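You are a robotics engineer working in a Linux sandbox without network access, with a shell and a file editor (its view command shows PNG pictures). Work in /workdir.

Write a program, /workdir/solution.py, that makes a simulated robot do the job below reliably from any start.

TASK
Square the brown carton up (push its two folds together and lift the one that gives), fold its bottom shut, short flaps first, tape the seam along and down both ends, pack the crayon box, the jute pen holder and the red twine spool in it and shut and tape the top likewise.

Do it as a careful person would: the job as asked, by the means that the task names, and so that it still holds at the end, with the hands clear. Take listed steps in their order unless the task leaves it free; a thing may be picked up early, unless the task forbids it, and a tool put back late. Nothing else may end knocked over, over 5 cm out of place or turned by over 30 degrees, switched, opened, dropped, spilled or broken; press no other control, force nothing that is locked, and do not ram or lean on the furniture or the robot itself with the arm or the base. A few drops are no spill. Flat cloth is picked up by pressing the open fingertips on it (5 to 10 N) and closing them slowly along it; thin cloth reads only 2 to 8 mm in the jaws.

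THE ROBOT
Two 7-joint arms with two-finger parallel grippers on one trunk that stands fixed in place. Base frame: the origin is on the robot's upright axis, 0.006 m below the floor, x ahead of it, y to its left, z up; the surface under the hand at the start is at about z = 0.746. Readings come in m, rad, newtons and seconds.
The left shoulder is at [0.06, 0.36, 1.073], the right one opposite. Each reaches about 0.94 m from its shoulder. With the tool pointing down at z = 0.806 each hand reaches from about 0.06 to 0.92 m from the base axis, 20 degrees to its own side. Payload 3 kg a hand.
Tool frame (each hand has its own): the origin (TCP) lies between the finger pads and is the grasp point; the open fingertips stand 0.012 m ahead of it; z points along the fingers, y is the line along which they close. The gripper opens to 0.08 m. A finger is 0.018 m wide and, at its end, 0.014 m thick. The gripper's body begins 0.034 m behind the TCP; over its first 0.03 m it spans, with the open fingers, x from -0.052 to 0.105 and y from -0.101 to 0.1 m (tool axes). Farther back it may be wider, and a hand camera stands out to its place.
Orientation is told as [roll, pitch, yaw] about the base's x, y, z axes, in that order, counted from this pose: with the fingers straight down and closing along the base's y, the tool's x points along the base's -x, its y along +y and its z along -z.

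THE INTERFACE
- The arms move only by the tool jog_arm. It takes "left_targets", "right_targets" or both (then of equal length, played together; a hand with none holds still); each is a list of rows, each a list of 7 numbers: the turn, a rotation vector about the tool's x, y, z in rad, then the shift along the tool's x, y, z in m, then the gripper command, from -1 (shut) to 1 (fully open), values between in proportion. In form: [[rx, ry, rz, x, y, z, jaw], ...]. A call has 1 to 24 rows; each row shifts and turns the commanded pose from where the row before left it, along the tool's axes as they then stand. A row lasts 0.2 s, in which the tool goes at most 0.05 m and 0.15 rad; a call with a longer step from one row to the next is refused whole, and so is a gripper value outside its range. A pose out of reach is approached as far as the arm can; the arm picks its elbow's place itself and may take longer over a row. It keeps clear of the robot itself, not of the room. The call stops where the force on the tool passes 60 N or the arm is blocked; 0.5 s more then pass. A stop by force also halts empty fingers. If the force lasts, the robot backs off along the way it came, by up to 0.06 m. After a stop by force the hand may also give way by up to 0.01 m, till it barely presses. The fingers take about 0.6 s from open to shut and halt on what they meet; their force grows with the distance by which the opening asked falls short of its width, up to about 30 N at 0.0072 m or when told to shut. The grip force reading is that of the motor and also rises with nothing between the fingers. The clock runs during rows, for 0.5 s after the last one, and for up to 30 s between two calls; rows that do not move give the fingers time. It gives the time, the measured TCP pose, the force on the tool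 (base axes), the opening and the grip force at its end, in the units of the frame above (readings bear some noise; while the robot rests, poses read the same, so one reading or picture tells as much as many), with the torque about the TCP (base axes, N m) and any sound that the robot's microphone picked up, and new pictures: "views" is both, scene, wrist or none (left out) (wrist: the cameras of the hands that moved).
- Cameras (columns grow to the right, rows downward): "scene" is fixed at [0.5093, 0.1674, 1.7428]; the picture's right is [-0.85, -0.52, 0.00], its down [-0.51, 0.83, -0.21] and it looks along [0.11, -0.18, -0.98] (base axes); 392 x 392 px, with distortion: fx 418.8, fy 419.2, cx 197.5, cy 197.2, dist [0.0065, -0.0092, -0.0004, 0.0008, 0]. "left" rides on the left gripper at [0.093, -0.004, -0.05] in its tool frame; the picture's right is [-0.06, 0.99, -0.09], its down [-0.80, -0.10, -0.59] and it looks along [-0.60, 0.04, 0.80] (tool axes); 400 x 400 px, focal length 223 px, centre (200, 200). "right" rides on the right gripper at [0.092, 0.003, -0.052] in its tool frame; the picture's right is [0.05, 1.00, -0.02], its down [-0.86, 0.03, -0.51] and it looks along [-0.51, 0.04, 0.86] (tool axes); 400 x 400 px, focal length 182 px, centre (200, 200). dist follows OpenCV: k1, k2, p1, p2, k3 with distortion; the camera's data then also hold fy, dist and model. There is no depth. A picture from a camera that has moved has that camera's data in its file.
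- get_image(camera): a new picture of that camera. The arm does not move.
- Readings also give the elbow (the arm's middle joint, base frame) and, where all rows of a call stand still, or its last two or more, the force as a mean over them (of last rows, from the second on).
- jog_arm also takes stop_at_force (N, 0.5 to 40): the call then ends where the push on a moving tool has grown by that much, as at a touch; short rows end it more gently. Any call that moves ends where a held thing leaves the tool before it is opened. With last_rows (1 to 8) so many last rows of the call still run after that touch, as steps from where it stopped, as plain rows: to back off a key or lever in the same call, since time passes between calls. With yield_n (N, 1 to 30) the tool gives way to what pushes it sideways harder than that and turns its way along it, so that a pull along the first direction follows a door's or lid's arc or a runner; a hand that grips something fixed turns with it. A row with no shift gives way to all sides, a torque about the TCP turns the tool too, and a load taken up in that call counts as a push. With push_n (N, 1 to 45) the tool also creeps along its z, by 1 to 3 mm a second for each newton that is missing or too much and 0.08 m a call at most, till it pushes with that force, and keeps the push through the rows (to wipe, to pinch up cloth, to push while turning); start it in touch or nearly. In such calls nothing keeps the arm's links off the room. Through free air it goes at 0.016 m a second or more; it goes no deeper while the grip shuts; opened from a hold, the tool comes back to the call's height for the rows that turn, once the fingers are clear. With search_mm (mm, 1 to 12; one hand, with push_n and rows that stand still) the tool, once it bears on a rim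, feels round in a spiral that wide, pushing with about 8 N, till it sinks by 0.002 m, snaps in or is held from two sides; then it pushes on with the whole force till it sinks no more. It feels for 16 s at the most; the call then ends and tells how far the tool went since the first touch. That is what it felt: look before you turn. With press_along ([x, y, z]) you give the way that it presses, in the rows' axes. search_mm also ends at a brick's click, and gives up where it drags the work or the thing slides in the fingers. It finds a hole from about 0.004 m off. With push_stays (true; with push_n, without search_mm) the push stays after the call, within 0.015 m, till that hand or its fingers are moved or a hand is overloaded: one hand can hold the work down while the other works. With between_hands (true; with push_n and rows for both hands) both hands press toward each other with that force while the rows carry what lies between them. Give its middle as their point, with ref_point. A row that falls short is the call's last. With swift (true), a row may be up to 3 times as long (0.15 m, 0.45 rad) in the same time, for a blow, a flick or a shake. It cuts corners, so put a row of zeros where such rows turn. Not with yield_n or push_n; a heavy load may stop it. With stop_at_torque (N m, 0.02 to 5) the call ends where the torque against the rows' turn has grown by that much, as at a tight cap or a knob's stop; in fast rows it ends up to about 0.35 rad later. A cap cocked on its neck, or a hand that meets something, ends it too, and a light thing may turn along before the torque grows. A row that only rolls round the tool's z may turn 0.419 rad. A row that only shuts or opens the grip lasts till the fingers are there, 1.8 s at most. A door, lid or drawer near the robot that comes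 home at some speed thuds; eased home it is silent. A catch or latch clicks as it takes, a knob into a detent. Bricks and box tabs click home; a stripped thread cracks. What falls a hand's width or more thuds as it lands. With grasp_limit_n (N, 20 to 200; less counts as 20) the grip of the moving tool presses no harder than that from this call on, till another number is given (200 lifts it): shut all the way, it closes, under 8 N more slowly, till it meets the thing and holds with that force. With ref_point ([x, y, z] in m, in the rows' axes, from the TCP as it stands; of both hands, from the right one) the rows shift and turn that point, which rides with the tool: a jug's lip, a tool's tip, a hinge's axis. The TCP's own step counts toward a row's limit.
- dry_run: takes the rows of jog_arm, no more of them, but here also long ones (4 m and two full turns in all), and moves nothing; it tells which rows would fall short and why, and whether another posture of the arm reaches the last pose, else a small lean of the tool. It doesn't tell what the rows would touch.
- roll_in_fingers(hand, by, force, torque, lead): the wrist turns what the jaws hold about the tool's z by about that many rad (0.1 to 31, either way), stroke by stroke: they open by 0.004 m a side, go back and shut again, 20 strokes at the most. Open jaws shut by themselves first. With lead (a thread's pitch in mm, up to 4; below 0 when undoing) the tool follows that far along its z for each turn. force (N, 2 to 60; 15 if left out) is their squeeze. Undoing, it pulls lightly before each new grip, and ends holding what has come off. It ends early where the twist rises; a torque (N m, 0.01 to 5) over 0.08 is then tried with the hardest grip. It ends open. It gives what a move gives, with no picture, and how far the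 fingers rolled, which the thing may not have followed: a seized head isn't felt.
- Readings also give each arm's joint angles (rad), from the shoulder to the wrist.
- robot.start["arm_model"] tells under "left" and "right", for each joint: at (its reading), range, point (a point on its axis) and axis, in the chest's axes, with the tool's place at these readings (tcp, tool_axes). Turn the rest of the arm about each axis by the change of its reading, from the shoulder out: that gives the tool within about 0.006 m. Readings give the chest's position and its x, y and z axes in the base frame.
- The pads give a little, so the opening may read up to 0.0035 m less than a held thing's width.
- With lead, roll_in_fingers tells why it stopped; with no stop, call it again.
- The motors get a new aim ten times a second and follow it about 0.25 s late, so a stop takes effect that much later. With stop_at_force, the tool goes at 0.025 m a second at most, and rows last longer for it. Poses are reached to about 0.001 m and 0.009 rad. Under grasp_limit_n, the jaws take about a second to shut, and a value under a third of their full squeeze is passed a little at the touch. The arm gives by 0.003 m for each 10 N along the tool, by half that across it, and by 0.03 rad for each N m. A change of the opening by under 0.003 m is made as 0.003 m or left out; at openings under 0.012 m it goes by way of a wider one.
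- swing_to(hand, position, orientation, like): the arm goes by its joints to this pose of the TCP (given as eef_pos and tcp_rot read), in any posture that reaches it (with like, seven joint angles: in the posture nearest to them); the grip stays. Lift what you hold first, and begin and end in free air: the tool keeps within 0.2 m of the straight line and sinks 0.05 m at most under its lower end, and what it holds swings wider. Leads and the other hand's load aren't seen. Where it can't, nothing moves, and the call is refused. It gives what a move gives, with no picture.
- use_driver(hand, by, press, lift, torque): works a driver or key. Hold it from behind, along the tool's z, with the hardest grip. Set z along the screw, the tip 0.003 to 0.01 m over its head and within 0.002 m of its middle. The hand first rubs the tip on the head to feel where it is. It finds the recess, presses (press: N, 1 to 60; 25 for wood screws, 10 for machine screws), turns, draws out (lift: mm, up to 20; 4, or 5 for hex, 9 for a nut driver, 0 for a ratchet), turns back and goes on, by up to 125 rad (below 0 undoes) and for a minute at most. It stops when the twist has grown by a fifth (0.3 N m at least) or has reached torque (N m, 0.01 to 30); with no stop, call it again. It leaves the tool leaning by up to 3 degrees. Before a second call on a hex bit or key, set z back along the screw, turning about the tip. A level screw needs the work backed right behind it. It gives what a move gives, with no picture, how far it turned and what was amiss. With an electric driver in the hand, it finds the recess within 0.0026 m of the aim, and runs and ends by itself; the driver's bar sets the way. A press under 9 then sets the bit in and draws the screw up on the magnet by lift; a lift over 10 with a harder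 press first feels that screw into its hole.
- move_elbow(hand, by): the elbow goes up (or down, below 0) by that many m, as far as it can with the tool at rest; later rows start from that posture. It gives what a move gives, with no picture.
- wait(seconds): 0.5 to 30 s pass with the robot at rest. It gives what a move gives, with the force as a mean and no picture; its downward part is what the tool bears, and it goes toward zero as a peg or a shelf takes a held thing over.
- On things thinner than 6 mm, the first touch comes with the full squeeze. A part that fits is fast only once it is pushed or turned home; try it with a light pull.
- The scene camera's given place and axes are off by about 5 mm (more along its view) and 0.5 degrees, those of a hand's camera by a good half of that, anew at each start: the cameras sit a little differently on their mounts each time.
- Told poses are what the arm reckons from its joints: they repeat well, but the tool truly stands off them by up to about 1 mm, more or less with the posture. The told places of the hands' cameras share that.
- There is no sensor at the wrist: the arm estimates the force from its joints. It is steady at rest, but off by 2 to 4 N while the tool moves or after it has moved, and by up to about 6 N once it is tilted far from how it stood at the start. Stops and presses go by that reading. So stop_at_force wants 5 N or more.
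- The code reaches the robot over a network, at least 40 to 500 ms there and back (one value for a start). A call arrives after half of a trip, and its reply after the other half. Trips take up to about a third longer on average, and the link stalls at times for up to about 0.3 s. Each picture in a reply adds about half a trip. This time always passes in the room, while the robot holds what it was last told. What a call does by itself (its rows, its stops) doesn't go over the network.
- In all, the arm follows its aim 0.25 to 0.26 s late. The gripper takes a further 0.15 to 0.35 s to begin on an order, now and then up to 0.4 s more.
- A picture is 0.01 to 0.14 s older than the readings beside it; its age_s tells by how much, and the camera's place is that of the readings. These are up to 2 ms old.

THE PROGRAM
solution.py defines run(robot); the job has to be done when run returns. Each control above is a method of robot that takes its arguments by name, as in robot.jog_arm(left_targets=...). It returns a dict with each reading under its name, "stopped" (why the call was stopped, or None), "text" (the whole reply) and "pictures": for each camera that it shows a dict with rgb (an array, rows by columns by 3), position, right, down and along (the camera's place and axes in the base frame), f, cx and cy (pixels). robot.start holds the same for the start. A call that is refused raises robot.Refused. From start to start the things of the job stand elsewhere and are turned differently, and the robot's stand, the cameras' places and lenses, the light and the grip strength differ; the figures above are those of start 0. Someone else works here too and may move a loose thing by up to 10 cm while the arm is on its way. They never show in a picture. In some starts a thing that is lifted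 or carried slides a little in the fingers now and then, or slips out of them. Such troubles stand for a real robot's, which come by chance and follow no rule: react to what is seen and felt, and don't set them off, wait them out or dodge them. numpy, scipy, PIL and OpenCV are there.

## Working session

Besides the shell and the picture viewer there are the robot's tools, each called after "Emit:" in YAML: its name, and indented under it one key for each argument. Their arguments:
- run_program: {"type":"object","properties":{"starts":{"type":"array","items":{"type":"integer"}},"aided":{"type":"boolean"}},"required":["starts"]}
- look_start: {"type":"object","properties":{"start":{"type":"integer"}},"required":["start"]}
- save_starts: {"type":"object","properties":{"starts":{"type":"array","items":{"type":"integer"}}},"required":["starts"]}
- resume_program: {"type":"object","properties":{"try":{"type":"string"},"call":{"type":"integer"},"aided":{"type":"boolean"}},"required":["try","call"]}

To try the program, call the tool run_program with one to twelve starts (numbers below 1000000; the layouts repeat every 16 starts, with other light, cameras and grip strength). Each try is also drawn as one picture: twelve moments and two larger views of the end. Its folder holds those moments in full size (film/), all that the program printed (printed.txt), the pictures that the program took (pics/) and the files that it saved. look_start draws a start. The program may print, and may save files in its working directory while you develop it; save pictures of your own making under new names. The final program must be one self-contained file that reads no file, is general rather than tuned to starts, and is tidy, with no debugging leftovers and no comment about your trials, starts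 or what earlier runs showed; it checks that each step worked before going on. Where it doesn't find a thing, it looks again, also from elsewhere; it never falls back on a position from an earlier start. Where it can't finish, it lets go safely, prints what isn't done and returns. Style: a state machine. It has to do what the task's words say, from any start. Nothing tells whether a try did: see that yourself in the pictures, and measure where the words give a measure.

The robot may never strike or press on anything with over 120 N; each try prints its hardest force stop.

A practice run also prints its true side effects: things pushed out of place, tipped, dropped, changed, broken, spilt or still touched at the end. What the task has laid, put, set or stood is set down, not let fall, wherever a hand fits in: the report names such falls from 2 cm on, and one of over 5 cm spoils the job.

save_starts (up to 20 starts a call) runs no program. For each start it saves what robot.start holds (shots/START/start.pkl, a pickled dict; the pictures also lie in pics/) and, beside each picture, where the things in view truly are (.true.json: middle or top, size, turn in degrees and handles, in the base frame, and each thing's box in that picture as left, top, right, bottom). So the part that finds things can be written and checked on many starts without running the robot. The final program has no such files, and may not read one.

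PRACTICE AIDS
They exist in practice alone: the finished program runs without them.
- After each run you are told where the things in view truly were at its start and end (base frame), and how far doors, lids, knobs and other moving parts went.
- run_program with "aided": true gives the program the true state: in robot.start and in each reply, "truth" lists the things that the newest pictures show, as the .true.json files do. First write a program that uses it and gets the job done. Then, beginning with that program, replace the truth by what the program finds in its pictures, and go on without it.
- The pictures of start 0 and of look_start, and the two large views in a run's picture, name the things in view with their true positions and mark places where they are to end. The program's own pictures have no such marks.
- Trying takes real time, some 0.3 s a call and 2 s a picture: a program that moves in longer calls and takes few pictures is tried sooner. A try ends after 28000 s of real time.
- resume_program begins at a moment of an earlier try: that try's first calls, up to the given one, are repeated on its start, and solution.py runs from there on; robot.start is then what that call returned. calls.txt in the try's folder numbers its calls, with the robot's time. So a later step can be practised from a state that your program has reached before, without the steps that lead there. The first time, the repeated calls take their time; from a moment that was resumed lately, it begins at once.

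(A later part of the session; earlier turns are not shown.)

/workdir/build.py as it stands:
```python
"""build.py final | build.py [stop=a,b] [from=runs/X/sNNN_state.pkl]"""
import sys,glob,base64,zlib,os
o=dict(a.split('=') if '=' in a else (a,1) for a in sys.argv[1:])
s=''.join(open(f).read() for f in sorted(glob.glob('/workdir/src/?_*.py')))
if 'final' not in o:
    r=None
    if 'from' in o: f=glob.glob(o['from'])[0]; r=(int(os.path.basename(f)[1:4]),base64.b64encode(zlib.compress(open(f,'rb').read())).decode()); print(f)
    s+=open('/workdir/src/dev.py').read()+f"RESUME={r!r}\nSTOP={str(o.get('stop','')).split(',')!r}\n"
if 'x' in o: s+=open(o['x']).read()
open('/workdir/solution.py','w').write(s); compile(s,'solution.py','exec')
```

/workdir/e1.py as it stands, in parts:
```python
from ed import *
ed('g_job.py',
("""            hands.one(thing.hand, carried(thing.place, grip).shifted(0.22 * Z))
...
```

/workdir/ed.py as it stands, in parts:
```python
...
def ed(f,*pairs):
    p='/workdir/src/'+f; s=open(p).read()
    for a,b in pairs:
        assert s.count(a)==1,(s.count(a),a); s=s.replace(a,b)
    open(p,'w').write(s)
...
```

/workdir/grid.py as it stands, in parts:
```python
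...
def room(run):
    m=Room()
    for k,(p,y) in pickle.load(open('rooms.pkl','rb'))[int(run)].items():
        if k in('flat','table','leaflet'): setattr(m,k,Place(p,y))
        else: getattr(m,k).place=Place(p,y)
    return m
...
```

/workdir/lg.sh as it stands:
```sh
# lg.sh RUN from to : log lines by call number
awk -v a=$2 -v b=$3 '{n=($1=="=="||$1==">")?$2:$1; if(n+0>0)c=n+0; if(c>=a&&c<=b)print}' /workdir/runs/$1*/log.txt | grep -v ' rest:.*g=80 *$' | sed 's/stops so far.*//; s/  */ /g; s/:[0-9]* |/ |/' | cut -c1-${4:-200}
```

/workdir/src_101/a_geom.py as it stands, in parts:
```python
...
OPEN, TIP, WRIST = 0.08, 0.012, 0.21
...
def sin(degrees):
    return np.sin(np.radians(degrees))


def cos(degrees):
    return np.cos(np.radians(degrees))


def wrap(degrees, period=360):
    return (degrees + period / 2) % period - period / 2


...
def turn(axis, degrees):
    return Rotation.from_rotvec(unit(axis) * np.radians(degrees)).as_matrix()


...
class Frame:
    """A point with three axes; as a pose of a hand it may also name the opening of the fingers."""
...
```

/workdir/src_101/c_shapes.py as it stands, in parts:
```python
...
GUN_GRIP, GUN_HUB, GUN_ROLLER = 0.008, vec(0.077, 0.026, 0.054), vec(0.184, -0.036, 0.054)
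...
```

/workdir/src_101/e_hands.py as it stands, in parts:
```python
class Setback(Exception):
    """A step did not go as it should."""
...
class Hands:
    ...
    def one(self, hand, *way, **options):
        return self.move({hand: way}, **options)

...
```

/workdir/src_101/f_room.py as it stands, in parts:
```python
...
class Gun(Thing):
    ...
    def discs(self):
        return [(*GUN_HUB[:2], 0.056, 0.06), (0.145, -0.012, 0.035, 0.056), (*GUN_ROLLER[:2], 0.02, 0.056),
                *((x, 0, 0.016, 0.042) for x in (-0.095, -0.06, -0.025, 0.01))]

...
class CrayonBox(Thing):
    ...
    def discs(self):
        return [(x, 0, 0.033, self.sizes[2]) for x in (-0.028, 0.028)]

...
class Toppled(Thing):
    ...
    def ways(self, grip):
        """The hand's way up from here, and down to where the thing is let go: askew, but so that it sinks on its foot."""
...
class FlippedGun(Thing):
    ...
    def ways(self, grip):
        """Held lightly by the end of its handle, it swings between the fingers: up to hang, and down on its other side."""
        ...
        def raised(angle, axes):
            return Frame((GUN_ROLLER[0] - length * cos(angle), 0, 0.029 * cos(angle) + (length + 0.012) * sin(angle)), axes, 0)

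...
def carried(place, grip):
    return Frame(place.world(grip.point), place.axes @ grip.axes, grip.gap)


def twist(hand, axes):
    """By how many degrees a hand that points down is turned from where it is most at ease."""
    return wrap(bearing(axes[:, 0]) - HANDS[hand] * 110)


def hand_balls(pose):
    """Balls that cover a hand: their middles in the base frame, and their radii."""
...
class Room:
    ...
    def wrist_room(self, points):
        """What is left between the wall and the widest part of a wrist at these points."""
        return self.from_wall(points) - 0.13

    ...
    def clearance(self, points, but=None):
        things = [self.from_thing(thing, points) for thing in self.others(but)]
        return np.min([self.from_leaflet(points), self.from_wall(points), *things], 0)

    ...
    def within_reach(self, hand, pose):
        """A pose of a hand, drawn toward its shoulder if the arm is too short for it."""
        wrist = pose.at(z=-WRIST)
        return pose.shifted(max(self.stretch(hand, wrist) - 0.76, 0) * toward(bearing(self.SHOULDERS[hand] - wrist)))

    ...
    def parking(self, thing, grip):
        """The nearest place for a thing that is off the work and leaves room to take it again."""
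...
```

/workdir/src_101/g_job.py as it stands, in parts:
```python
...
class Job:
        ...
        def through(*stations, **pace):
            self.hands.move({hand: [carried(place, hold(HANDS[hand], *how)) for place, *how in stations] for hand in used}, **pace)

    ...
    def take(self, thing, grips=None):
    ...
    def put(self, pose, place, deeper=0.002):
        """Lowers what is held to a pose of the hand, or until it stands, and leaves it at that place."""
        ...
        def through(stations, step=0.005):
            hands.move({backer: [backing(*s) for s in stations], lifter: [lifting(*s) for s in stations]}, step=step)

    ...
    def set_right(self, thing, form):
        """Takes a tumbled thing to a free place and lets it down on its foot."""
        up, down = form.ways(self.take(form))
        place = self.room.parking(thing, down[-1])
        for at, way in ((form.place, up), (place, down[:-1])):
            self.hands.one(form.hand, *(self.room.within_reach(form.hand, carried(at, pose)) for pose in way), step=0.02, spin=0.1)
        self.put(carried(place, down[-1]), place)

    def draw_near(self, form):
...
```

```bash
cd /workdir && cat src/f_room.py
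```

```text
LEANS = (-20, 0, 25, 45)


class Thing:
    """Something that is picked up. Its discs (x, y, radius, height) cover it; grips are hand poses in its frame."""

    sizes = slack = ()
    period, squeeze, sure, hand, place = 0, 20, 0.27, "left", None

    def find(self, views, around, shifts, step):
        return search(views, self.shape(*self.sizes), around, shifts, step, self.period / 2, 15)[0]

    def cover(self):
        discs = np.array(self.discs(), float)
        discs[:, :2] = self.place.world(discs[:, :3] * (1, 1, 0))[:, :2]
        return discs

    def hull(self, place=None):
        rims = [circle((x, y, z), radius + 0.003, 12)[:, :3] for x, y, radius, height in self.discs() for z in (0, height)]
        return (place or self.place).world(np.vstack(rims))

    def working_grips(self):
        return self.grips()

    def far_grips(self):
        """Grips that reach farther than the others, but are only good for dragging the thing."""
        return []

    def tumbles(self):
        """The thing in the other ways in which it may lie after a fall."""
        return []


class Gun(Thing):
    name, period, squeeze, sure, hand, width = "tape gun", 360, 200, 0.45, "right", 0.022
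    points_ahead = property(lambda self: abs(wrap(self.place.yaw - 20)) < 110)

    def shape(self):
        return GUN

    def discs(self):
        return [(*GUN_HUB[:2], 0.056, 0.06), (0.145, -0.012, 0.035, 0.056), (*GUN_ROLLER[:2], 0.02, 0.056),
                *((x, 0, 0.016, 0.042) for x in (-0.095, -0.06, -0.025, 0.01))]

    def grips(self):
        """With the camera on the robot's side, so that the wrist can turn the gun to point ahead."""
        return [Frame((GUN_GRIP, 0, 0.029), tool_axes(-Z, -X if self.points_ahead else X), 0.06)]

    def far_grips(self):
        return [Frame((x, 0, 0.033), leaning(toward(side), lean, end * X), 0.055) for end in (-1, 1) for x, side, lean in
                ((-0.02, 0, 0), (-0.02, 90, 28), (-0.02, -90, 28), (-0.095, 90, 28), (-0.095, -90, 28), (-0.095, 180, 28))]

    def working_grips(self):
        return self.grips() if self.points_ahead else []

    def tumbles(self):
        yield FlippedGun()
        for spin, side in ((68, -99), (141, -99), (-83, 83)):
            by_roll = [Frame(vec(*GUN_HUB[:2], 0.028) + 0.036 * toward(side), tool_axes(-toward(side), toward(side + quarter)), OPEN)
                       for quarter in (-90, 90)]
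            yield Toppled(self, edgewise_shape(-spin), spin, by_roll, 0.054, 45)


class CrayonBox(Thing):
    name, period, sure = "crayon box", 180, 0.22
    sizes, slack, shape = (0.05, 0.025, 0.024), (0.004, 0.002, 0.002), staticmethod(box_shape)
    width = property(lambda self: 2 * self.sizes[1])

    def discs(self):
        return [(x, 0, 0.033, self.sizes[2]) for x in (-0.028, 0.028)]

    def grips(self, leans=LEANS, off_middle=0.0, depth=0.004):
        return [Frame((end * off_middle, 0, self.sizes[2] - depth), leaning(-end * X, lean, end * X), self.width + 0.022)
                for end in (1, -1) for lean in leans]

    def working_grips(self):
        """Near either end and leaning back over the box, as the hand has to lean to get down into the carton."""
        return self.grips([10], 0.033, 0)


class Round(Thing):
    width = property(lambda self: 2 * self.sizes[0])

    def discs(self):
        return [(0, 0, *self.sizes)]

    def grips(self, leans=LEANS):
        return [Frame((0, 0, self.sizes[1] - 0.01), leaning(-toward(yaw), lean, toward(yaw)), min(self.width + 0.022, OPEN))
                for yaw in range(0, 360, 15) for lean in leans]

    def working_grips(self):
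        return self.grips([self.lean])

    def tumbles(self):
        grip = Frame((0, 0, self.sizes[1] - 0.014), leaning(X, 45, X), OPEN)
        yield Toppled(self, lying_shape(*self.sizes, self.red), 0, [grip], self.width, 20)


class Spool(Round):
    name, lean, sure, red = "twine spool", 26, 0.4, True
    sizes, slack, shape = (0.0245, 0.043), (0.0015, 0.0015), staticmethod(spool_shape)


class Holder(Round):
    name, lean, sure, red = "pen holder", -5, 0.33, False
    sizes, slack, shape = (0.028, 0.071), (0.003, 0.005), staticmethod(holder_shape)


class Toppled(Thing):
    """A thing that lies on the rim of its first disc, spun about it by so many degrees."""

    period = 360

    def __init__(self, thing, shape, spin, grips, width, askew):
        self.name, self.hand, self.squeeze, self.width, self.askew = thing.name, thing.hand, thing.squeeze, width, askew
        x, y, self.radius, _ = thing.discs()[0]
        self.middle, axes = vec(x, y, 0), turn(Y, -90) @ turn(Z, spin)
        self.lie = Frame(self.radius * Z - axes @ self.middle, axes)
        self.own_shape, self.own_grips = shape, grips

    def shape(self):
        return posed(self.own_shape, self.lie)

    def grips(self):
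        return [carried(self.lie, grip) for grip in self.own_grips]

    def ways(self, grip):
        """The hand's way up from here, and down to where the thing is let go: askew, but so that it sinks on its foot."""
        axes = self.lie.axes.T @ grip.axes
        onward = toward(bearing(axes[:, 2]))
        rim, tilt = self.middle + self.radius * onward, turn(np.cross(Z, onward), self.askew)
        last = Frame(rim + tilt @ (self.lie.local(grip.point) - rim), tilt @ axes, 0)
        return [grip.shifted(0.1 * Z, 0)], [last.shifted(0.12 * Z), last]


class FlippedGun(Thing):
    """The tape gun with its plate up."""

    name, period, hand, width, far_grips = Gun.name, Gun.period, Gun.hand, Gun.width, Gun.far_grips

    def shape(self):
        return posed(GUN_FROM_BELOW, Frame(0.058 * Z, turn(X, 180)))

    def grips(self):
        return [Frame((-0.088, 0, 0.023), tool_axes(-Z, end * X), 0.06) for end in (-1, 1)]

    def ways(self, grip):
        """Held lightly by the end of its handle, it swings between the fingers: up to hang, and down on its other side."""
        length = GUN_ROLLER[0] - grip.point[0]

        def raised(angle, axes):
            return Frame((GUN_ROLLER[0] - length * cos(angle), 0, 0.029 * cos(angle) + (length + 0.012) * sin(angle)), axes, 0)

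        up = [raised(angle, grip.axes) for angle in range(10, 91, 10)]
        down = [raised(angle, turn(Y, -angle / 3) @ turn(Z, 180) @ grip.axes) for angle in range(80, -1, -10)]
        return [*up, up[-1].shifted(0.03 * Z)], [down[0].shifted(0.03 * Z), *down]


def carried(place, grip):
    return Frame(place.world(grip.point), place.axes @ grip.axes, grip.gap)


def twist(hand, axes):
    """By how many degrees a hand that points down is turned from where it is most at ease."""
    return wrap(bearing(axes[:, 0]) - HANDS[hand] * 110)


def hand_balls(pose):
    """Balls that cover a hand: their middles in the base frame, and their radii."""
    balls = [(0, y, z, 0.024) for y in np.linspace(-0.08, 0.08, 7) for z in (-0.056, -0.09)]
    balls += [(0, side * (pose.gap / 2 + y), z, 0.01) for side in (-1, 1) for y, z in ((0.006, 0.003), (0.017, -0.024))]
    balls += [(0.09, 0, -0.063, 0.022), (-0.04, 0, -0.06, 0.02), (0, 0, -0.15, 0.05), (0, 0, -0.22, 0.055)]
    balls = np.array(balls)
    return pose.world(balls[:, :3]), balls[:, 3]


def beyond(place, points, x0, y0, x1, y1):
    """The distance of points from an oblong that is given in a frame."""
    local = place.local(points)[..., :2]
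    return np.linalg.norm(local - np.clip(local, (x0, y0), (x1, y1)), axis=-1)


class Room:
    """Where everything stands, and where there is room."""

    SHOULDERS = {"left": vec(0.06, 0.36, 1.073), "right": vec(0.06, -0.36, 1.073)}

    def __init__(self):
        self.table = self.leaflet = self.flat = self.work = self.rolling = None
        self.backed = HANDS["left"]
        self.gun, self.box, self.spool, self.holder = Gun(), CrayonBox(), Spool(), Holder()
        self.loose = [self.gun, self.spool, self.holder, self.box]

    @property
    def goods(self):
        """What is still to be packed, in order."""
        return [thing for thing in (self.box, self.spool, self.holder) if thing in self.loose]

    def set_height(self, z):
        for place in (self.table, self.leaflet, self.flat, *(thing.place for thing in self.loose)):
            place.point[2] = z

    def from_leaflet(self, points):
        x, y, z = np.moveaxis(self.leaflet.local(points), -1, 0)
        face = (z * LEAFLET_LEAN - x * LEAFLET_TOP) / np.hypot(LEAFLET_LEAN, LEAFLET_TOP)
        return np.max([face, np.abs(y) - LEAFLET_HALF, x - LEAFLET_DEPTH, z - LEAFLET_TOP], 0)

    def from_rim(self, points):
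        x, y, _ = np.moveaxis(self.table.local(points), -1, 0)
        return np.minimum(x, TABLE_HALF - np.abs(y))

    def from_wall(self, points):
        """The distance from the wall along the table's left end, and from the window sill in front of it."""
        x, y, _ = np.moveaxis(self.table.local(points), -1, 0)
        return TABLE_HALF - y - SILL * (x < 0.05)

    def wrist_room(self, points):
        """What is left between the wall and the widest part of a wrist at these points."""
        return self.from_wall(points) - 0.13

    def from_thing(self, thing, points):
        discs = thing.cover()
        aside = np.linalg.norm(points[..., None, :2] - discs[:, :2], axis=-1) - discs[:, 2]
        return np.maximum(aside, points[..., None, 2] - self.table.point[2] - discs[:, 3]).min(-1)

    def others(self, thing=None):
        return [other for other in self.loose if other.place and not (thing and other.name == thing.name)]

    def clearance(self, points, but=None):
        things = [self.from_thing(thing, points) for thing in self.others(but)]
        return np.min([self.from_leaflet(points), self.from_wall(points), *things], 0)

    def from_flat(self, points):
        return beyond(self.flat, points, -FLAT_DEPTH, -FLAT_HALF, FLAT_DEPTH, FLAT_HALF)

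    def from_work(self, points, thing):
        """A thing's distance from where carton and hands pass low over the table, also to take the gun and the crayon box."""
        tall = thing is self.holder
        zones = [*product((self.work, self.rolling), [(-0.14, -0.24, 0.14, 0.21), (-0.05, -0.31, 0.08, 0.4 if tall else 0.3)]),
                 *((low.place, (-0.05, -0.105, 0.05, 0.105)) for low in (self.gun, self.box) if tall and low in self.loose)]
        if thing is self.box:  # behind the carton, the forearm would come down on the flaps
            behind = 2 * self.rolling.point - self.forearm(thing.hand, self.rolling.point)
            zones.append((Place(behind, self.rolling.yaw), (0, -0.13, 0.16, 0.13)))
        for _, x, way in self.slides():
            zones += product(way, [(-FLAT_DEPTH, -FLAT_HALF, FLAT_DEPTH, FLAT_HALF), (x - 0.03, -0.255, x + 0.03, 0.255)])
        return np.min([beyond(place, points, *bounds) for place, bounds in zones], 0)

    def slides(self):
        """How the flat carton gets to where it is squared: which hands, at what x on its folds, through which places.

        While only one hand reaches, that one pushes it on, and steers it by pushing off the middle."""
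        flat, goal = self.flat, self.squaring
        for _ in range(4):
            if all(self.stretch(hand, flat.at(FOLD_GRIP, side * 0.125, 0.22)) < 0.79 for hand, side in HANDS.items()):
                break
            hand, yaw = self.nearer_hand(flat.point), np.clip(goal.yaw - flat.yaw, -25, 25)
            way = [flat, *flat.way_to(flat.moved(yaw=yaw / 2).moved(y=-0.07 * HANDS[hand], yaw=yaw / 2))]
            yield [hand], -HANDS[hand] * yaw / 280, way
            flat = way[-1]
        yield list(HANDS), FOLD_GRIP, [flat, *flat.way_to(goal)]

    @property
    def squaring(self):
        return self.rolling.moved(y=-0.035 * self.backed)

    def stretch(self, hand, points):
        return np.linalg.norm(points - self.SHOULDERS[hand], axis=-1)

    def within_reach(self, hand, pose):
        """A pose of a hand, drawn toward its shoulder if the arm is too short for it."""
        wrist = pose.at(z=-WRIST)
        return pose.shifted(max(self.stretch(hand, wrist) - 0.76, 0) * toward(bearing(self.SHOULDERS[hand] - wrist)))

    def forearm(self, hand, wrist):
        """Where the forearm ends beside a wrist."""
        return wrist + 0.088 * toward(bearing(self.SHOULDERS[hand] - wrist))

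    def nearer_hand(self, point):
        return min(HANDS, key=lambda hand: self.stretch(hand, point))

    def lookout(self, hand, point):
        """The spot nearest to a point that a hand reaches above all that stands on the table."""
        spots = self.table.moved(0.25, z=0.31).world(square_grid(0.25, TABLE_HALF, 0.02))
        stretch = self.stretch(hand, spots + WRIST * Z)
        spots = spots[(self.wrist_room(spots) > 0.02) & (stretch > 0.38) & (stretch < 0.72)]
        return spots[np.linalg.norm(spots - point, axis=1).argmin()]

    def bare_spot(self):
        """A hand, and a spot within its reach where it can touch the table."""
        spots = self.flat.world(square_grid(0.3, 0.45, 0.01))
        centres, radii = hand_balls(Frame(TIP * Z, DOWN, 0.02))
        free = np.min([(self.clearance(spots[:, None] + centres) - radii).min(1),
                       self.from_flat(spots) - 0.02, self.from_rim(spots) - 0.02], 0)
        merits = {hand: np.minimum(free, 0.04) - 10 * (self.stretch(hand, spots + 0.22 * Z) - 0.5) ** 4 for hand in HANDS}
        hand = max(HANDS, key=lambda hand: merits[hand].max())
        return hand, spots[merits[hand].argmax()]

    def choose_work_place(self):
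        """The place and heading for the standing carton that leaves the arms and the tape gun most room.

        Rolling the carton over takes more width, and is done farther along the table if the wall is near."""
        spots = vec(0.57, -0.1, self.table.point[2]) + square_grid(0.2, 0.45, 0.005)
        choices = []
        for heading in range(-30, 21, 2):
            def at(*offset):
                return spots + turn(Z, heading) @ offset

            wants = [(self.from_rim(spots), 0.125), (self.from_rim(at(0, 0.15, 0)), 0.02), (self.from_rim(at(0, -0.22, 0)), 0.02),
                     *((self.from_leaflet(at(*point)), 0.02) for point in
                       [(0.35, -0.034, 0.145), (0.35, -0.11, 0.145), (0.32, -0.29, 0.17),
                        (0.13, 0.15, 0), (0.13, -0.03, 0), (0.13, -0.22, 0), (0.09, -0.45, 0.07)]),
                     (self.from_wall(at(0.08, 0.45, 0)), 0), (self.from_thing(self.gun, spots), 0.17),
                     (np.linalg.norm(spots - self.gun.place.point, axis=1), 0.24),
                     (0.765, self.stretch("right", at(0.262, -0.2, 0.32))), (self.stretch("right", at(-0.28, -0.18, 0.2)), 0.295),
                     (0.77, self.stretch("left", at(-0.07, 0, 0.45))), (spots[:, 0], 0.38 + 0.43 * spots[:, 1] - 0.012 * heading),
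                     (3 * self.stretch("right", at(-0.365, 0, 0.375)), 3 * 0.165)]
            cost = sum(np.maximum(need - have, 0) ** 2 for have, need in wants)
            cost += 0.005 * (np.sum((spots[:, :2] - (0.58, 0)) ** 2, 1) + (0.004 * heading) ** 2)
            choices.append((cost.min(), heading, spots[cost.argmin()]))
        _, heading, spot = min(choices)
        self.work = Place(spot, heading)
        self.rolling = Place(spot - max(0.045 - self.from_wall(self.work.at(0.08, 0.45)), 0) * self.table.left, heading)
        for thing in self.goods:
            thing.hand = "left" if self.stretch("left", self.rolling.at(z=0.33)) < 0.74 else "right"

    def in_the_way(self, thing):
        discs = thing.cover()
        points = np.column_stack([discs[:, :2], np.full(len(discs), self.table.point[2])])
        return (self.from_work(points, thing) - discs[:, 2]).min() < 0

    def parking(self, thing, grip):
        """The nearest place for a thing that is off the work and leaves room to take it again."""
        spots = self.table.at(0.25) + square_grid(0.25, TABLE_HALF, 0.015) @ self.table.axes.T
        discs, (balls, radii) = np.array(thing.discs()), hand_balls(grip)
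        yaws = range(-60, 61, 10) if thing is self.gun else thing.place.yaw + np.arange(0, 360, 15)
        choices = []
        for yaw in yaws:
            points = spots[:, None] + (discs[:, :3] * (1, 1, 0)) @ turn(Z, yaw).T
            wants = [(self.from_work(points, thing), 0.015, 3), (self.from_rim(points), 0.02, 3),
                     (self.clearance(points, thing), 0.035, 3), (self.clearance(points, thing), 0.08, 0.1)]
            cost = sum(weight * np.maximum(need - (have - discs[:, 2]).min(1), 0) for have, need, weight in wants)
            cost += 3 * np.maximum(radii + 0.005 - self.clearance(spots[:, None] + balls @ turn(Z, yaw).T, thing), 0).max(1)
            wrists = spots + turn(Z, yaw) @ grip.at(z=-WRIST)
            stretch = self.stretch(thing.hand, wrists + 0.09 * Z)
            cost += np.maximum([stretch - 0.7, 0.33 - stretch, 0.015 - self.wrist_room(wrists)], 0).sum(0)
            cost += 0.02 * np.linalg.norm(spots - thing.place.point, axis=1) + 0.00002 * abs(wrap(yaw - thing.place.yaw))
            cost += 0.001 * max(abs(twist(thing.hand, turn(Z, yaw) @ grip.axes)) - (120 if thing is self.gun else 80), 0)
            choices.append((cost.min(), yaw, spots[cost.argmin()]))
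        _, yaw, spot = min(choices)
        return Place(spot, yaw)
```

```bash
cd /workdir && ls runs/101_start98 | head -50 | tr '\n' ' '; ls runs/101_start98/film | tr '\n' ' '; grep -n "^ *54[3-8] " runs/101_start98/log.txt | cut -c1-330; grep -n "^ *58[0-5] " runs/101_start98/log.txt | cut -c1-330;  grep -n "^ *66[1-6] " runs/101_start98/log.txt | cut -c1-330; cat src/dev.py
```

```text
calls.txt film film.png joints.txt log.txt p002.pkl p003.pkl p004.pkl p008.pkl p009.pkl p019.pkl p021.pkl p034.pkl p036.pkl p049.pkl p051.pkl p062.pkl p063.pkl p070.pkl p071.pkl p083.pkl p084.pkl p098.pkl p099.pkl p113.pkl p114.pkl p124.pkl p125.pkl p133.pkl p134.pkl p140.pkl p142.pkl p145.pkl p149.pkl p191.pkl p192.pkl p196.pkl p197.pkl p211.pkl p212.pkl p226.pkl p227.pkl p234.pkl p235.pkl p241.pkl p243.pkl p251.pkl p255.pkl p256.pkl p262.pkl 00_0s.png 01_38s.png 02_93s.png 03_135s.png 04_193s.png 05_272s.png 06_427s.png 07_587s.png 08_728s.png 09_854s.png 10_1058s.png 11_1223s.png 532:  543 take:1218 | r 750,-207,761 F=-1,0,1 g=22 T=-0.09   
533:  545 set_right:1697 | r 596,-432,1051 F=0,0,-6 g=22 T=0.02   
534:  547 set_right:1697 | r 665,-378,932 e=27,-26,117 r=11 F=-2,0,2 g=41  row 14 (right hand): passed its limit at 82 N (the readings  
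536:  548 retrace:561 | r 750,-486,1011 e=-1,0,-3 r=0 F=-1,2,-2 g=27   
570:  580 take:1218 | r 771,-220,761 F=0,0,2 g=22 T=-0.28   
571:  582 set_right:1697 | r 608,-438,1052 F=0,1,-5 g=22 T=-0.19   
572:  584 set_right:1697 | r 680,-370,931 e=42,-18,116 r=10 F=0,1,8 g=40  row 16 (right hand): passed its limit at 76 N (the readings  
574:  585 retrace:561 | r 747,-487,1009 e=-3,-1,-5 r=2 F=0,2,-2 g=27   
664:  661 take:1218 | r 751,-291,762 F=0,0,1 g=23 T=-0.24   
665:  663 set_right:1697 | r 573,-496,1053 F=0,0,-8 g=22 T=-0.12   
666:  665 set_right:1697 | r 624,-352,817 F=0,0,0 g=22 T=-0.17   
667:  666 put:1229 | r 621,-349,789 F=0,0,0 g=22 T=-0.03   


# ---------------- DEV ONLY ----------------
import pickle, base64, zlib, traceback, sys, io
np.set_printoptions(precision=3, suppress=True, linewidth=170)
_log=open('log.txt','w')
def L(*a): _log.write(' '.join(map(str,a))+'\n'); _log.flush()
def print(*a): L('!!',*a)
I=lambda v:','.join(str(int(round(x))) for x in v)
class Spy:
    def __init__(s,r,n): s.r=r; s.n=n; s.start=r.start; s.Refused=r.Refused; s.T={}; s.fresh=set(); s.note(r.start); s.pics=[]; s.job=None; s.state='x'
    def note(s,r):
        t=r.get('truth') or []
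        if isinstance(t,dict): t=t['things']
        if t: s.T.update({x['name'].replace('brown carton ',''):x for x in t})
    def __getattr__(s,k):
        f=getattr(s.r,k)
        def g(**a):
            s.n+=1; r=f(**a); s.note(r)
            if 'left_elbow' in r: open('joints.txt','a').write(f"{s.n} {r['left_joint angles']} {r['left_elbow']} {r['right_joint angles']} {r['right_elbow']}\n")
            if k=='dry_run' and 'fall short' in r['text']: L('   dry',r['text'][:170])
            if k=='get_image':
                c=a['camera']; h=s.job.hands; t=None if c=='scene' else (h.pose(c).point,h.pose(c).axes,h.pose(c).gap,h.mount_error[c])
                pickle.dump((s.state,c,r['pictures'][c],t,dict(s.T)),open(f'p{s.n:03d}.pkl','wb'))
            return r
        return g
    def truth(s,new=False):
        o=sorted([''.join(w[0] for w in n.split()[:2]).upper()+f"={t['now']:.0f}" for n,t in s.T.items() if 'now' in t and abs(t['now'])>0.5 and n not in('back wall','right wall')],key=lambda x:x[1]+x[0])
        old,s.old=s.__dict__.get('old',[]),list(o)
        if new: o=[x for x in o if x not in old and abs(int(x[3:]))>2]
        for n in('brown carton','back wall','red tape gun','crayon box','red twine spool','jute pen holder','carton leaflet'):
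            t=s.T.get(n)
            if t:
                x=f"{n.split()[-1]}:{I(1000*np.array(t['centre']))}/{t.get('yaw') or 0:.0f}"+(f"/t{t['tilt']:.0f}" if t.get('tilt') else '')
                v=np.r_[1000*np.array(t['centre']),t.get('yaw') or 0,t.get('tilt') or 0]
                if abs(v-s.__dict__.get('o'+n,0)).max()>(3.5 if new else 1): o.append(x); s.__dict__['o'+n]=v
        return ' '.join(o)
P=lambda p:f'{I(p.point*1000)}/{p.yaw:.1f}'
class _Un(pickle.Unpickler):
    def persistent_load(s,k): return globals()[k]
class _Pk(pickle.Pickler):
    def persistent_id(s,o): return o.__name__ if isinstance(o,type) and globals().get(o.__name__) is o and o.__module__==Job.__module__ else None
def run(robot):
    spy=Spy(robot,RESUME[0] if RESUME else 0)
    mv=Hands.move
    def move(h,ways,*a,**k):
        n=len(h.heard); r=None
        try: r=mv(h,ways,*a,**k); return r
        finally:
            f=sys._getframe(1)
            while f.f_code.co_name in('one','both','grip','through','roll','move'): f=f.f_back
            o=f'  {spy.n} {f.f_code.co_name}:{f.f_lineno}'
            for c in ways:
                p=h.pose(c); t=ways[c][-1]; o+=f" | {c[0]} {I(p.point*1000)} "+(f"e={I((p.point-t.point)*1000)} r={np.degrees(np.linalg.norm(h.row(p,t)[:3])):.0f} " if np.abs(np.array(h.row(p,t)[:6])*(.1,.1,.1,1,1,1)).max()>0.0025 else '')+f"F={I(h.force(c))} g={p.gap*1000:.0f}"+(f" T={np.array(h.state[c+'_wrist_torque'])@p.axes[:,2]:.2f}" if 0.018<p.gap<0.026 else '')
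            L(o,h.heard[n:].replace('heard: ',''),(h.state['stopped'] or '').replace('stopped in ','').replace('the force on the tool ','')[:60],spy.truth(True),*[l for l in h.state['text'].splitlines() if not l.startswith(('t:','left','right','chest','heard','hardest','stop','truth','pic'))][:2])
    Hands.move=move
    def spyon(o,name,fmt):
        f=o[name] if isinstance(o,dict) else getattr(o,name)
        def g(*a,**k): r=f(*a,**k); L('  >',spy.n,name,fmt(r,*a)); return r
        o.__setitem__(name,g) if isinstance(o,dict) else setattr(o,name,g)
    def cf(r,*a):
        c=r[1]; o=f'{r[0]:.2f} {c.stance} {P(c.place)} {c.flaps} skew {c.skew} moved {I(1000*a[0].place.local(c.place.point)[:2])}'
        if 'back wall' in spy.T and 'brown carton' in spy.T: o+=' err '+I(1000*(c.place.point-(np.array(spy.T['brown carton']['centre'])+spy.T['brown carton' if c.stance=='lying' else 'back wall']['centre'])/2)[:2])
        return o
    spyon(Carton,'fitted',cf)
    spyon(View,'red_share',lambda r,*a:f'{r:.3f}')
    spyon(Carton,'tape_contrast',lambda r,*a:I(r*100))
    spyon(Thing,'find',lambda r,*a:f'{a[0].name} {r[0]:.2f} {P(r[1])}')
    spyon(globals(),'polish',lambda r,*a:f'{P(r[0])} {np.round(r[1]*1000,1)}')
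    spyon(Job,'hunt',lambda r,j,*a:r and f'{type(r).__name__} {P(r.place)}')
    spyon(Job,'see_flat',lambda r,j,*a:P(j.room.flat))
    spyon(Room,'choose_work_place',lambda r,m:f'work {P(m.work)} flat {P(m.flat)} table {P(m.table)} leaflet {P(m.leaflet)}')
    job=Job(spy); first=None
    if RESUME:
        name,d,hd=_Un(io.BytesIO(zlib.decompress(base64.b64decode(RESUME[1])))).load(); d['lost']=d.get('lost') or d.pop('dropped',None); job.__dict__.update(d); job.hands.__dict__.update(hd); first=getattr(job,name)
    spy.job=job; st=Job.step
    def step(j,state):
        name=spy.state=state.__name__; L(f"== {spy.n} {name} t={j.hands.state['t']:.0f}",spy.truth())
        f=open(f's{spy.n:03d}_{name}.pkl','wb'); _Pk(f).dump((name,{k:v for k,v in j.__dict__.items() if k!='hands'},{k:v for k,v in j.hands.__dict__.items() if k not in('robot','state')})); f.close()
        if name in STOP and spy.n>(RESUME[0] if RESUME else 0): return None
        return st(j,state)
    Job.step=step
    try: job.run(first)
    except Exception: L('EXC',traceback.format_exc()[-900:])
    L('== end',spy.n,spy.truth())
```

```bash
cd /workdir && python3 - <<'E'
from ed import *
ed('f_room.py',
('''        def raised(angle, axes):
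            return Frame((GUN_ROLLER[0] - length * cos(angle), 0, 0.029 * cos(angle) + (length + 0.012) * sin(angle)), axes, 0)

        up = [raised(angle, grip.axes) for angle in range(10, 91, 10)]
        down = [raised(angle, turn(Y, -angle / 3) @ turn(Z, 180) @ grip.axes) for angle in range(80, -1, -10)]
''','''        def raised(angle, axes, drag=0.0):
            x = GUN_ROLLER[0] - length * cos(angle) + drag * sin(angle)
            return Frame((x, 0, 0.029 * cos(angle) + (length + 0.012) * sin(angle)), axes, 0)

        up = [raised(angle, grip.axes) for angle in range(10, 91, 10)]
        # Its foot is dragged a little on the way down, so that it cannot stand against the hand like a strut.
        down = [raised(angle, turn(Y, -angle / 3) @ turn(Z, 180) @ grip.axes, 0.05) for angle in range(90, -1, -10)]
'''),
('''    def parking(self, thing, grip):
        """The nearest place for a thing that is off the work and leaves room to take it again."""''',
'''    def parking(self, thing, *grips):
        """The nearest place for a thing that is off the work and leaves room for the hand in these poses."""'''),
('''        discs, (balls, radii) = np.array(thing.discs()), hand_balls(grip)
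''','''        discs = np.array([*thing.discs(), *((*grip.point[:2], 0.016, 0) for grip in grips)])
'''),
('''            cost += 3 * np.maximum(radii + 0.005 - self.clearance(spots[:, None] + balls @ turn(Z, yaw).T, thing), 0).max(1)
            wrists = spots + turn(Z, yaw) @ grip.at(z=-WRIST)
            stretch = self.stretch(thing.hand, wrists + 0.09 * Z)
            cost += np.maximum([stretch - 0.7, 0.33 - stretch, 0.015 - self.wrist_room(wrists)], 0).sum(0)
            cost += 0.02 * np.linalg.norm(spots - thing.place.point, axis=1) + 0.00002 * abs(wrap(yaw - thing.place.yaw))
            cost += 0.001 * max(abs(twist(thing.hand, turn(Z, yaw) @ grip.axes)) - (120 if thing is self.gun else 80), 0)
''','''            cost += 0.02 * np.linalg.norm(spots - thing.place.point, axis=1) + 0.00002 * abs(wrap(yaw - thing.place.yaw))
            for grip in grips:
                balls, radii = hand_balls(grip)
                cost += 3 * np.maximum(radii + 0.005 - self.clearance(spots[:, None] + balls @ turn(Z, yaw).T, thing), 0).max(1)
                wrists = spots + turn(Z, yaw) @ grip.at(z=-WRIST)
                stretch = self.stretch(thing.hand, wrists + 0.09 * Z)
                cost += np.maximum([stretch - 0.7, 0.33 - stretch, 0.015 - self.wrist_room(wrists)], 0).sum(0)
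                cost += 0.001 * max(abs(twist(thing.hand, turn(Z, yaw) @ grip.axes)) - (120 if thing is self.gun else 80), 0)
'''))
ed('g_job.py',
('''        up, down = form.ways(self.take(form))
        place = self.room.parking(thing, down[-1])
        for at, way in ((form.place, up), (place, down[:-1])):
            self.hands.one(form.hand, *(self.room.within_reach(form.hand, carried(at, pose)) for pose in way), step=0.02, spin=0.1)
        self.put(carried(place, down[-1]), place)
''','''        def through(at, way, **pace):
            return self.hands.one(form.hand, *(self.room.within_reach(form.hand, carried(at, pose)) for pose in way), **pace)

        up, down = form.ways(self.take(form))
        place = self.room.parking(thing, down[0], down[-1])
        through(form.place, up, step=0.02, spin=0.1)
        through(place, down[:1], step=0.02, spin=0.1)
        if through(place, down[:-1], step=0.01, stop_at_force=20):
            raise Setback(f"the {thing.name} does not lie down")
        self.put(carried(place, down[-1]), place)
'''))
E
cat gd.sh; python3 build.py from=runs/101_start98/s527_retrieve.pkl; ls runs/101_start98/s5*
```

```text
for n in $(seq 0 15); do (OMP_NUM_THREADS=1 python3 gdrop.py $n 20 > /tmp/gd$n.txt 2>&1) & done; wait; cat /tmp/gd*.txt | awk '{k=$3; t[k]++; if($0~/FAIL/) f[k]++} END{for(k in t) print k,t[k],f[k]}'
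cat /tmp/gd*.txt | sed 's/ lwall=-143@make_way:3 lsill=-36@make_way:3//' | grep -E "FAIL|@" | sed 's/the tape gun is//; s/retrieve://; s/  */ /g; s/ parks/ p/; s/ setbacks/ s/; s/form //' | sort -k2,2 -s | cut -c1-100
runs/101_start98/s527_retrieve.pkl
runs/101_start98/s508_retrieve.pkl
runs/101_start98/s527_retrieve.pkl
runs/101_start98/s559_recover.pkl
runs/101_start98/s564_retrieve.pkl
runs/101_start98/s596_recover.pkl
```

Emit:
resume_program:
  try: "101_start98"
  call: 527

```text
start 98: the program ran to its end; ended at 1035 s after 54 calls; force stops 0; side effects: none; picture: runs/102_start98/film.png
truly, at the start (base frame, m): brown carton middle [0.585, -0.027, 0.739], turned -109.0 degrees; crayon box middle [0.727, 0.206, 0.749], turned -14.0 degrees; brown carton inside top [0.54, -0.012, 0.815], turned -109.0 degrees; jute pen holder middle [0.499, 0.183, 0.771], turned -106.0 degrees; red twine spool middle [0.597, 0.231, 0.759], turned -38.0 degrees; brown carton back top flap middle [0.623, -0.198, 0.748], turned to 0.0 degrees (shut 90.0, open 0.0); brown carton back wall middle [0.536, -0.169, 0.748], turned to 178.0 degrees (shut 90.0, open 0.0); red tape gun middle [0.556, -0.422, 0.766], turned -11.0 degrees; brown carton back bottom flap middle [0.45, -0.14, 0.748], turned to 0.0 degrees (shut 90.0, open 0.0); brown carton front top flap middle [0.671, -0.057, 0.739], turned to 0.0 degrees (shut 90.0, open 0.0); brown carton left top flap middle [0.679, -0.022, 0.745], turned to 0.0 degrees (shut 90.0, open 0.0); brown carton left wall middle [0.596, 0.006, 0.745], turned to 2.0 degrees (shut 90.0, open 0.0); brown carton front bottom flap middle [0.498, 0.002, 0.739], turned to 0.0 degrees (shut 90.0, open 0.0); brown carton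 left bottom flap middle [0.513, 0.034, 0.745], turned to 0.0 degrees (shut 90.0, open 0.0); carton leaflet middle [0.928, -0.128, 0.87], turned -97.0 degrees
truly, at the end (base frame, m): brown carton middle [0.559, 0.084, 0.792], turned -4.0 degrees; red tape gun middle [0.557, -0.423, 0.766], turned -11.0 degrees; brown carton left top flap middle [0.484, 0.014, 0.841], turned to 90.3 degrees (shut 90.0, open 0.0); brown carton front top flap middle [0.557, 0.046, 0.845], turned to 90.4 degrees (shut 90.0, open 0.0); brown carton left wall middle [0.446, 0.015, 0.792], turned to 87.5 degrees (shut 90.0, open 0.0); brown carton back wall middle [0.555, -0.07, 0.792], turned to 92.5 degrees (shut 90.0, open 0.0); brown carton back top flap middle [0.558, -0.032, 0.845], turned to 90.3 degrees (shut 90.0, open 0.0)
truly, parts that move: brown carton back top flap turns from 90 (shut) to 0 (open) degrees: 0 at the start, -96.6 to 90.4 on the way, 90.3 at the end; brown carton back wall turns from 90 (shut) to 0 (open) degrees: 178 at the start, 84.5 to 178 on the way, 92.5 at the end; brown carton back bottom flap turns from 90 (shut) to 0 (open) degrees: 0 at the start, 0 to 90.4 on the way, 90 at the end; brown carton front top flap turns from 90 (shut) to 0 (open) degrees: 0 at the start, -96.8 to 90.4 on the way, 90.4 at the end; brown carton left top flap turns from 90 (shut) to 0 (open) degrees: 0 at the start, 0 to 169.5 on the way, 90.3 at the end; brown carton left wall turns from 90 (shut) to 0 (open) degrees: 2 at the start, 2 to 95.5 on the way, 87.5 at the end; brown carton front bottom flap turns from 90 (shut) to 0 (open) degrees: 0 at the start, 0 to 90.3 on the way, 90 at the end; brown carton left bottom flap turns from 90 (shut) to 0 (open) degrees: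 0 at the start, 0 to 164.5 on the way, 89.7 at the end
```

```bash
cd /workdir && bash lg.sh 102_start98 527 600 150 | grep -v "find tape" | head -50; python3 build.py; time bash gd.sh
```

```text
== 527 retrieve t=930 
 528 make_way | l 350,270,1080 F=0,2,2 g=80 
 529 look_down | r 738,-229,1048 e=-3,1,0 r=1 F=-1,0,0 g=80 
 531 look_down | r 738,-230,1048 e=-3,1,1 r=0 F=1,0,0 g=80 
 > 532 hunt FlippedGun 699,-279,737/-125.2
 533 make_way | l 350,270,1080 F=0,4,2 g=80 
 536 approach | r 747,-207,981 F=0,0,2 g=62 
 538 approach | r 750,-207,890 F=0,1,-1 g=59 
 > 539 polish 699,-279,737/-125.2 []
 540 approach | r 751,-206,810 F=-1,0,0 g=59 
 > 541 polish 703,-276,737/-124.3 []
 542 take | r 753,-202,760 F=1,0,1 g=59 
 543 take | r 753,-202,760 F=0,0,1 g=22 T=-0.18 
 545 set_right | r 600,-428,1052 F=0,1,-5 g=22 T=-0.13 
 546 set_right | r 752,-602,1051 F=0,2,-5 g=22 T=-0.25 
 549 set_right | r 553,-365,816 F=0,0,1 g=22 T=-0.24 
 550 put | r 545,-354,787 F=1,0,-1 g=22 T=-0.34 
 551 put | r 545,-355,767 e=1,0,3 r=0 F=0,1,3 g=22 T=-0.17 
 552 put | r 544,-355,768 e=0,0,4 r=0 F=-1,0,0 g=36 
 553 put | r 545,-355,964 F=0,1,-1 g=36 
== 553 retrieve t=992 
 554 make_way | l 350,270,1080 F=0,2,1 g=80 
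 555 look_down | r 696,-286,1047 F=-1,-1,0 g=80 
 557 look_down | r 696,-286,1047 F=0,1,0 g=80 
 > 558 hunt Gun 610,-433,737/-49.7
 559 make_way | l 350,270,1080 F=1,4,1 g=80 
== 561 recover t=1002 
 > 566 fitted 0.35 along 557,5,737/-4.2 (90, 90, 90, 90) skew -2 moved 1,-1
== 566 tidy_up t=1008 
 567 make_way | l 350,270,1080 F=2,2,1 g=80 
 569 approach | r 615,-440,986 F=-1,1,0 g=59 
 571 approach | r 615,-439,896 F=-1,1,1 g=59 
 > 572 polish 611,-432,737/-50.0 []
 573 approach | r 617,-438,817 F=0,0,1 g=59 
 > 574 polish 611,-433,737/-50.0 []
 575 take | r 617,-438,767 F=0,1,1 g=59 
 576 take | r 617,-439,767 F=-1,1,2 g=22 T=-0.08 
 577 park | r 520,-435,852 F=1,1,-4 g=22 T=-0.26 
 578 put | r 519,-435,788 F=-1,1,-3 g=22 T=-0.23 
 579 put | r 520,-434,767 e=1,0,3 r=0 F=0,2,2 g=22 T=-0.21 
 580 put | r 519,-435,767 e=0,0,3 r=0 F=-1,2,0 g=36 
 581 put | r 519,-435,966 F=1,0,-3 g=36 
!! Done.
== end 581 
0 114 3
1 99 3
2 46 4
3 25 3
4 36 2
12 0 [ 894 -385 738]/-160 FAIL [' out of reach'] p 0 s 4
14 0 [ 736 -501 738]/-169 ok p 1 s 0 lwall=-78@make_way:3
14 0 [ 579 -167 738]/-153 ok p 1 s 0 lwall=-78@make_way:3
14 0 [ 646 -369 738]/171 ok p 1 s 0 lwall=-78@make_way:3
14 0 [ 468 -394 738]/-77 ok p 0 s 0 lwall=-78@make_way:3
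14 0 [ 640 -337 738]/-93 ok p 1 s 0 lwall=-78@make_way:3
15 0 [ 760 -120 730]/-104 FAIL [' out of reach'] p 0 s 4
3 0 [ 980 -334 734]/141 FAIL [' out of reach'] p 0 s 4
8 0 [ 285 -897 730]/141 ok p 1 s 0 rIK=-50@put:6
9 0 [ 481 -152 738]/-23 ok p 1 s 0 lwall=-175@make_way:3 lsill=-68@make_way:3
9 0 [ 605 -400 738]/-99 ok p 1 s 0 lwall=-175@make_way:3 lsill=-68@make_way:3
9 0 [ 707 -452 738]/155 ok p 1 s 0 lwall=-175@make_way:3 lsill=-68@make_way:3
9 0 [ 701 -534 738]/-115 ok p 1 s 0 lwall=-175@make_way:3 lsill=-68@make_way:3
9 0 [ 457 -430 738]/102 ok p 1 s 0 lwall=-175@make_way:3 lsill=-68@make_way:3
9 0 [ 500 -249 738]/-101 ok p 1 s 0 lwall=-175@make_way:3 lsill=-68@make_way:3
9 0 [ 458 -208 738]/-102 ok p 1 s 0 lwall=-175@make_way:3 lsill=-68@make_way:3
9 0 [ 520 -297 738]/-39 ok p 1 s 0 lwall=-175@make_way:3 lsill=-68@make_way:3
0 1 [ 723 -172 750]/-142 ok p 0 s 0 rleaf=-23@take:6
10 1 [ 870 -292 738]/164 FAIL [' out of reach'] p 0 s 4
12 1 [ 908 -272 738]/-151 FAIL [' out of reach'] p 0 s 4
14 1 [ 540 -261 738]/26 ok p 0 s 0 lwall=-78@make_way:3
14 1 [ 588 -374 738]/61 ok p 0 s 0 lwall=-78@make_way:3
14 1 [ 729 -259 738]/179 ok p 0 s 0 lwall=-78@make_way:3
14 1 [ 548 -234 738]/-125 ok p 0 s 0 lwall=-78@make_way:3
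14 1 [ 582 -320 738]/-13 ok p 0 s 0 lwall=-78@make_way:3
14 1 [ 743 -366 738]/-38 ok p 0 s 0 lwall=-78@make_way:3
14 1 [ 393 -249 738]/-39 ok p 0 s 0 lwall=-78@make_way:3
7 1 [ 266 -359 738]/5 FAIL [' out of reach'] p 0 s 4
8 1 [ 324 -647 730]/53 ok p 1 s 0 rIK=-26@put:11
8 1 [ 237 -800 730]/-17 ok p 0 s 0 rIK=-14@put:11
8 1 [ 179 -729 730]/-4 ok p 0 s 0 rIK=-69@set_right:9
8 1 [ 286 -908 730]/81 ok p 0 s 0 rIK=-56@put:6
9 1 [331 -67 738]/34 ok p 0 s 0 lwall=-175@make_way:3 lsill=-68@make_way:3
9 1 [ 664 -547 738]/108 ok p 0 s 0 lwall=-175@make_way:3 lsill=-68@make_way:3
9 1 [ 442 -372 738]/49 ok p 0 s 0 lwall=-175@make_way:3 lsill=-68@make_way:3
9 1 [ 559 -488 738]/-160 ok p 0 s 0 lwall=-175@make_way:3 lsill=-68@make_way:3
9 1 [ 507 -458 738]/20 ok p 0 s 0 lwall=-175@make_way:3 lsill=-68@make_way:3
9 1 [ 372 -302 738]/56 ok p 0 s 0 lwall=-175@make_way:3 lsill=-68@make_way:3
10 2 [ 729 -300 738]/99 FAIL [' out of reach'] p 0 s 4
12 2 [ 758 -260 738]/145 FAIL [' out of reach'] p 0 s 4
14 2 [ 492 -203 738]/-36 ok p 0 s 0 lwall=-78@make_way:3
14 2 [ 509 -314 738]/152 ok p 0 s 0 rIK=-9@set_right:8 lwall=-78@make_way:3
14 2 [ 592 -249 738]/84 ok p 0 s 0 lwall=-78@make_way:3
14 2 [ 750 -248 738]/59 FAIL [' out of reach'] p 0 s 4 lwall=-78@make_way:3
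5 2 [ 470 -370 742]/-125 FAIL [' out of reach'] p 0 s 4 rIK=-243@let_go:11
9 2 [ 449 -307 738]/78 ok p 0 s 0 lwall=-175@make_way:3 lsill=-68@make_way:3
9 2 [ 637 -422 738]/174 ok p 0 s 0 lwall=-175@make_way:3 lsill=-68@make_way:3
9 2 [ 520 -640 738]/-110 ok p 0 s 0 lwall=-175@make_way:3 lsill=-68@make_way:3
9 2 [ 645 -575 738]/38 ok p 0 s 0 lwall=-175@make_way:3 lsill=-68@make_way:3
11 3 [ 903 -239 738]/49 ok p 0 s 0 rIK=-124@set_right:8
13 3 [ 910 -534 742]/-12 FAIL [' out of reach'] p 0 s 4
14 3 [ 456 -348 738]/51 ok p 0 s 0 lwall=-78@make_way:3
14 3 [ 482 -269 738]/-128 ok p 0 s 0 lwall=-78@make_way:3 rbody=-49@rest:5
2 3 [ 471 -328 734]/106 ok p 0 s 0 rIK=-44@take:6 rbody=-75@set_right:8
7 3 [ 485 -163 738]/51 FAIL [' out of reach'] p 0 s 4
8 3 [ 450 -886 730]/-161 FAIL [' out of reach'] p 0 s 4
10 4 [ 918 -333 738]/-78 FAIL [' out of reach'] p 0 s 4
12 4 [615 -76 738]/160 FAIL [' out of reach'] p 0 s 4
14 4 [ 519 -320 738]/-72 ok p 0 s 0 lwall=-78@make_way:3
14 4 [ 542 -421 738]/-64 ok p 0 s 0 lwall=-78@make_way:3
9 4 [ 633 -575 738]/138 ok p 0 s 0 lwall=-175@make_way:3 lsill=-68@make_way:3 rbody=-15@approach:7
9 4 [ 509 -241 738]/-148 ok p 0 s 0 lwall=-175@make_way:3 lsill=-68@make_way:3
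real	3m24.744s
user	6m39.293s
sys	0m1.581s
```

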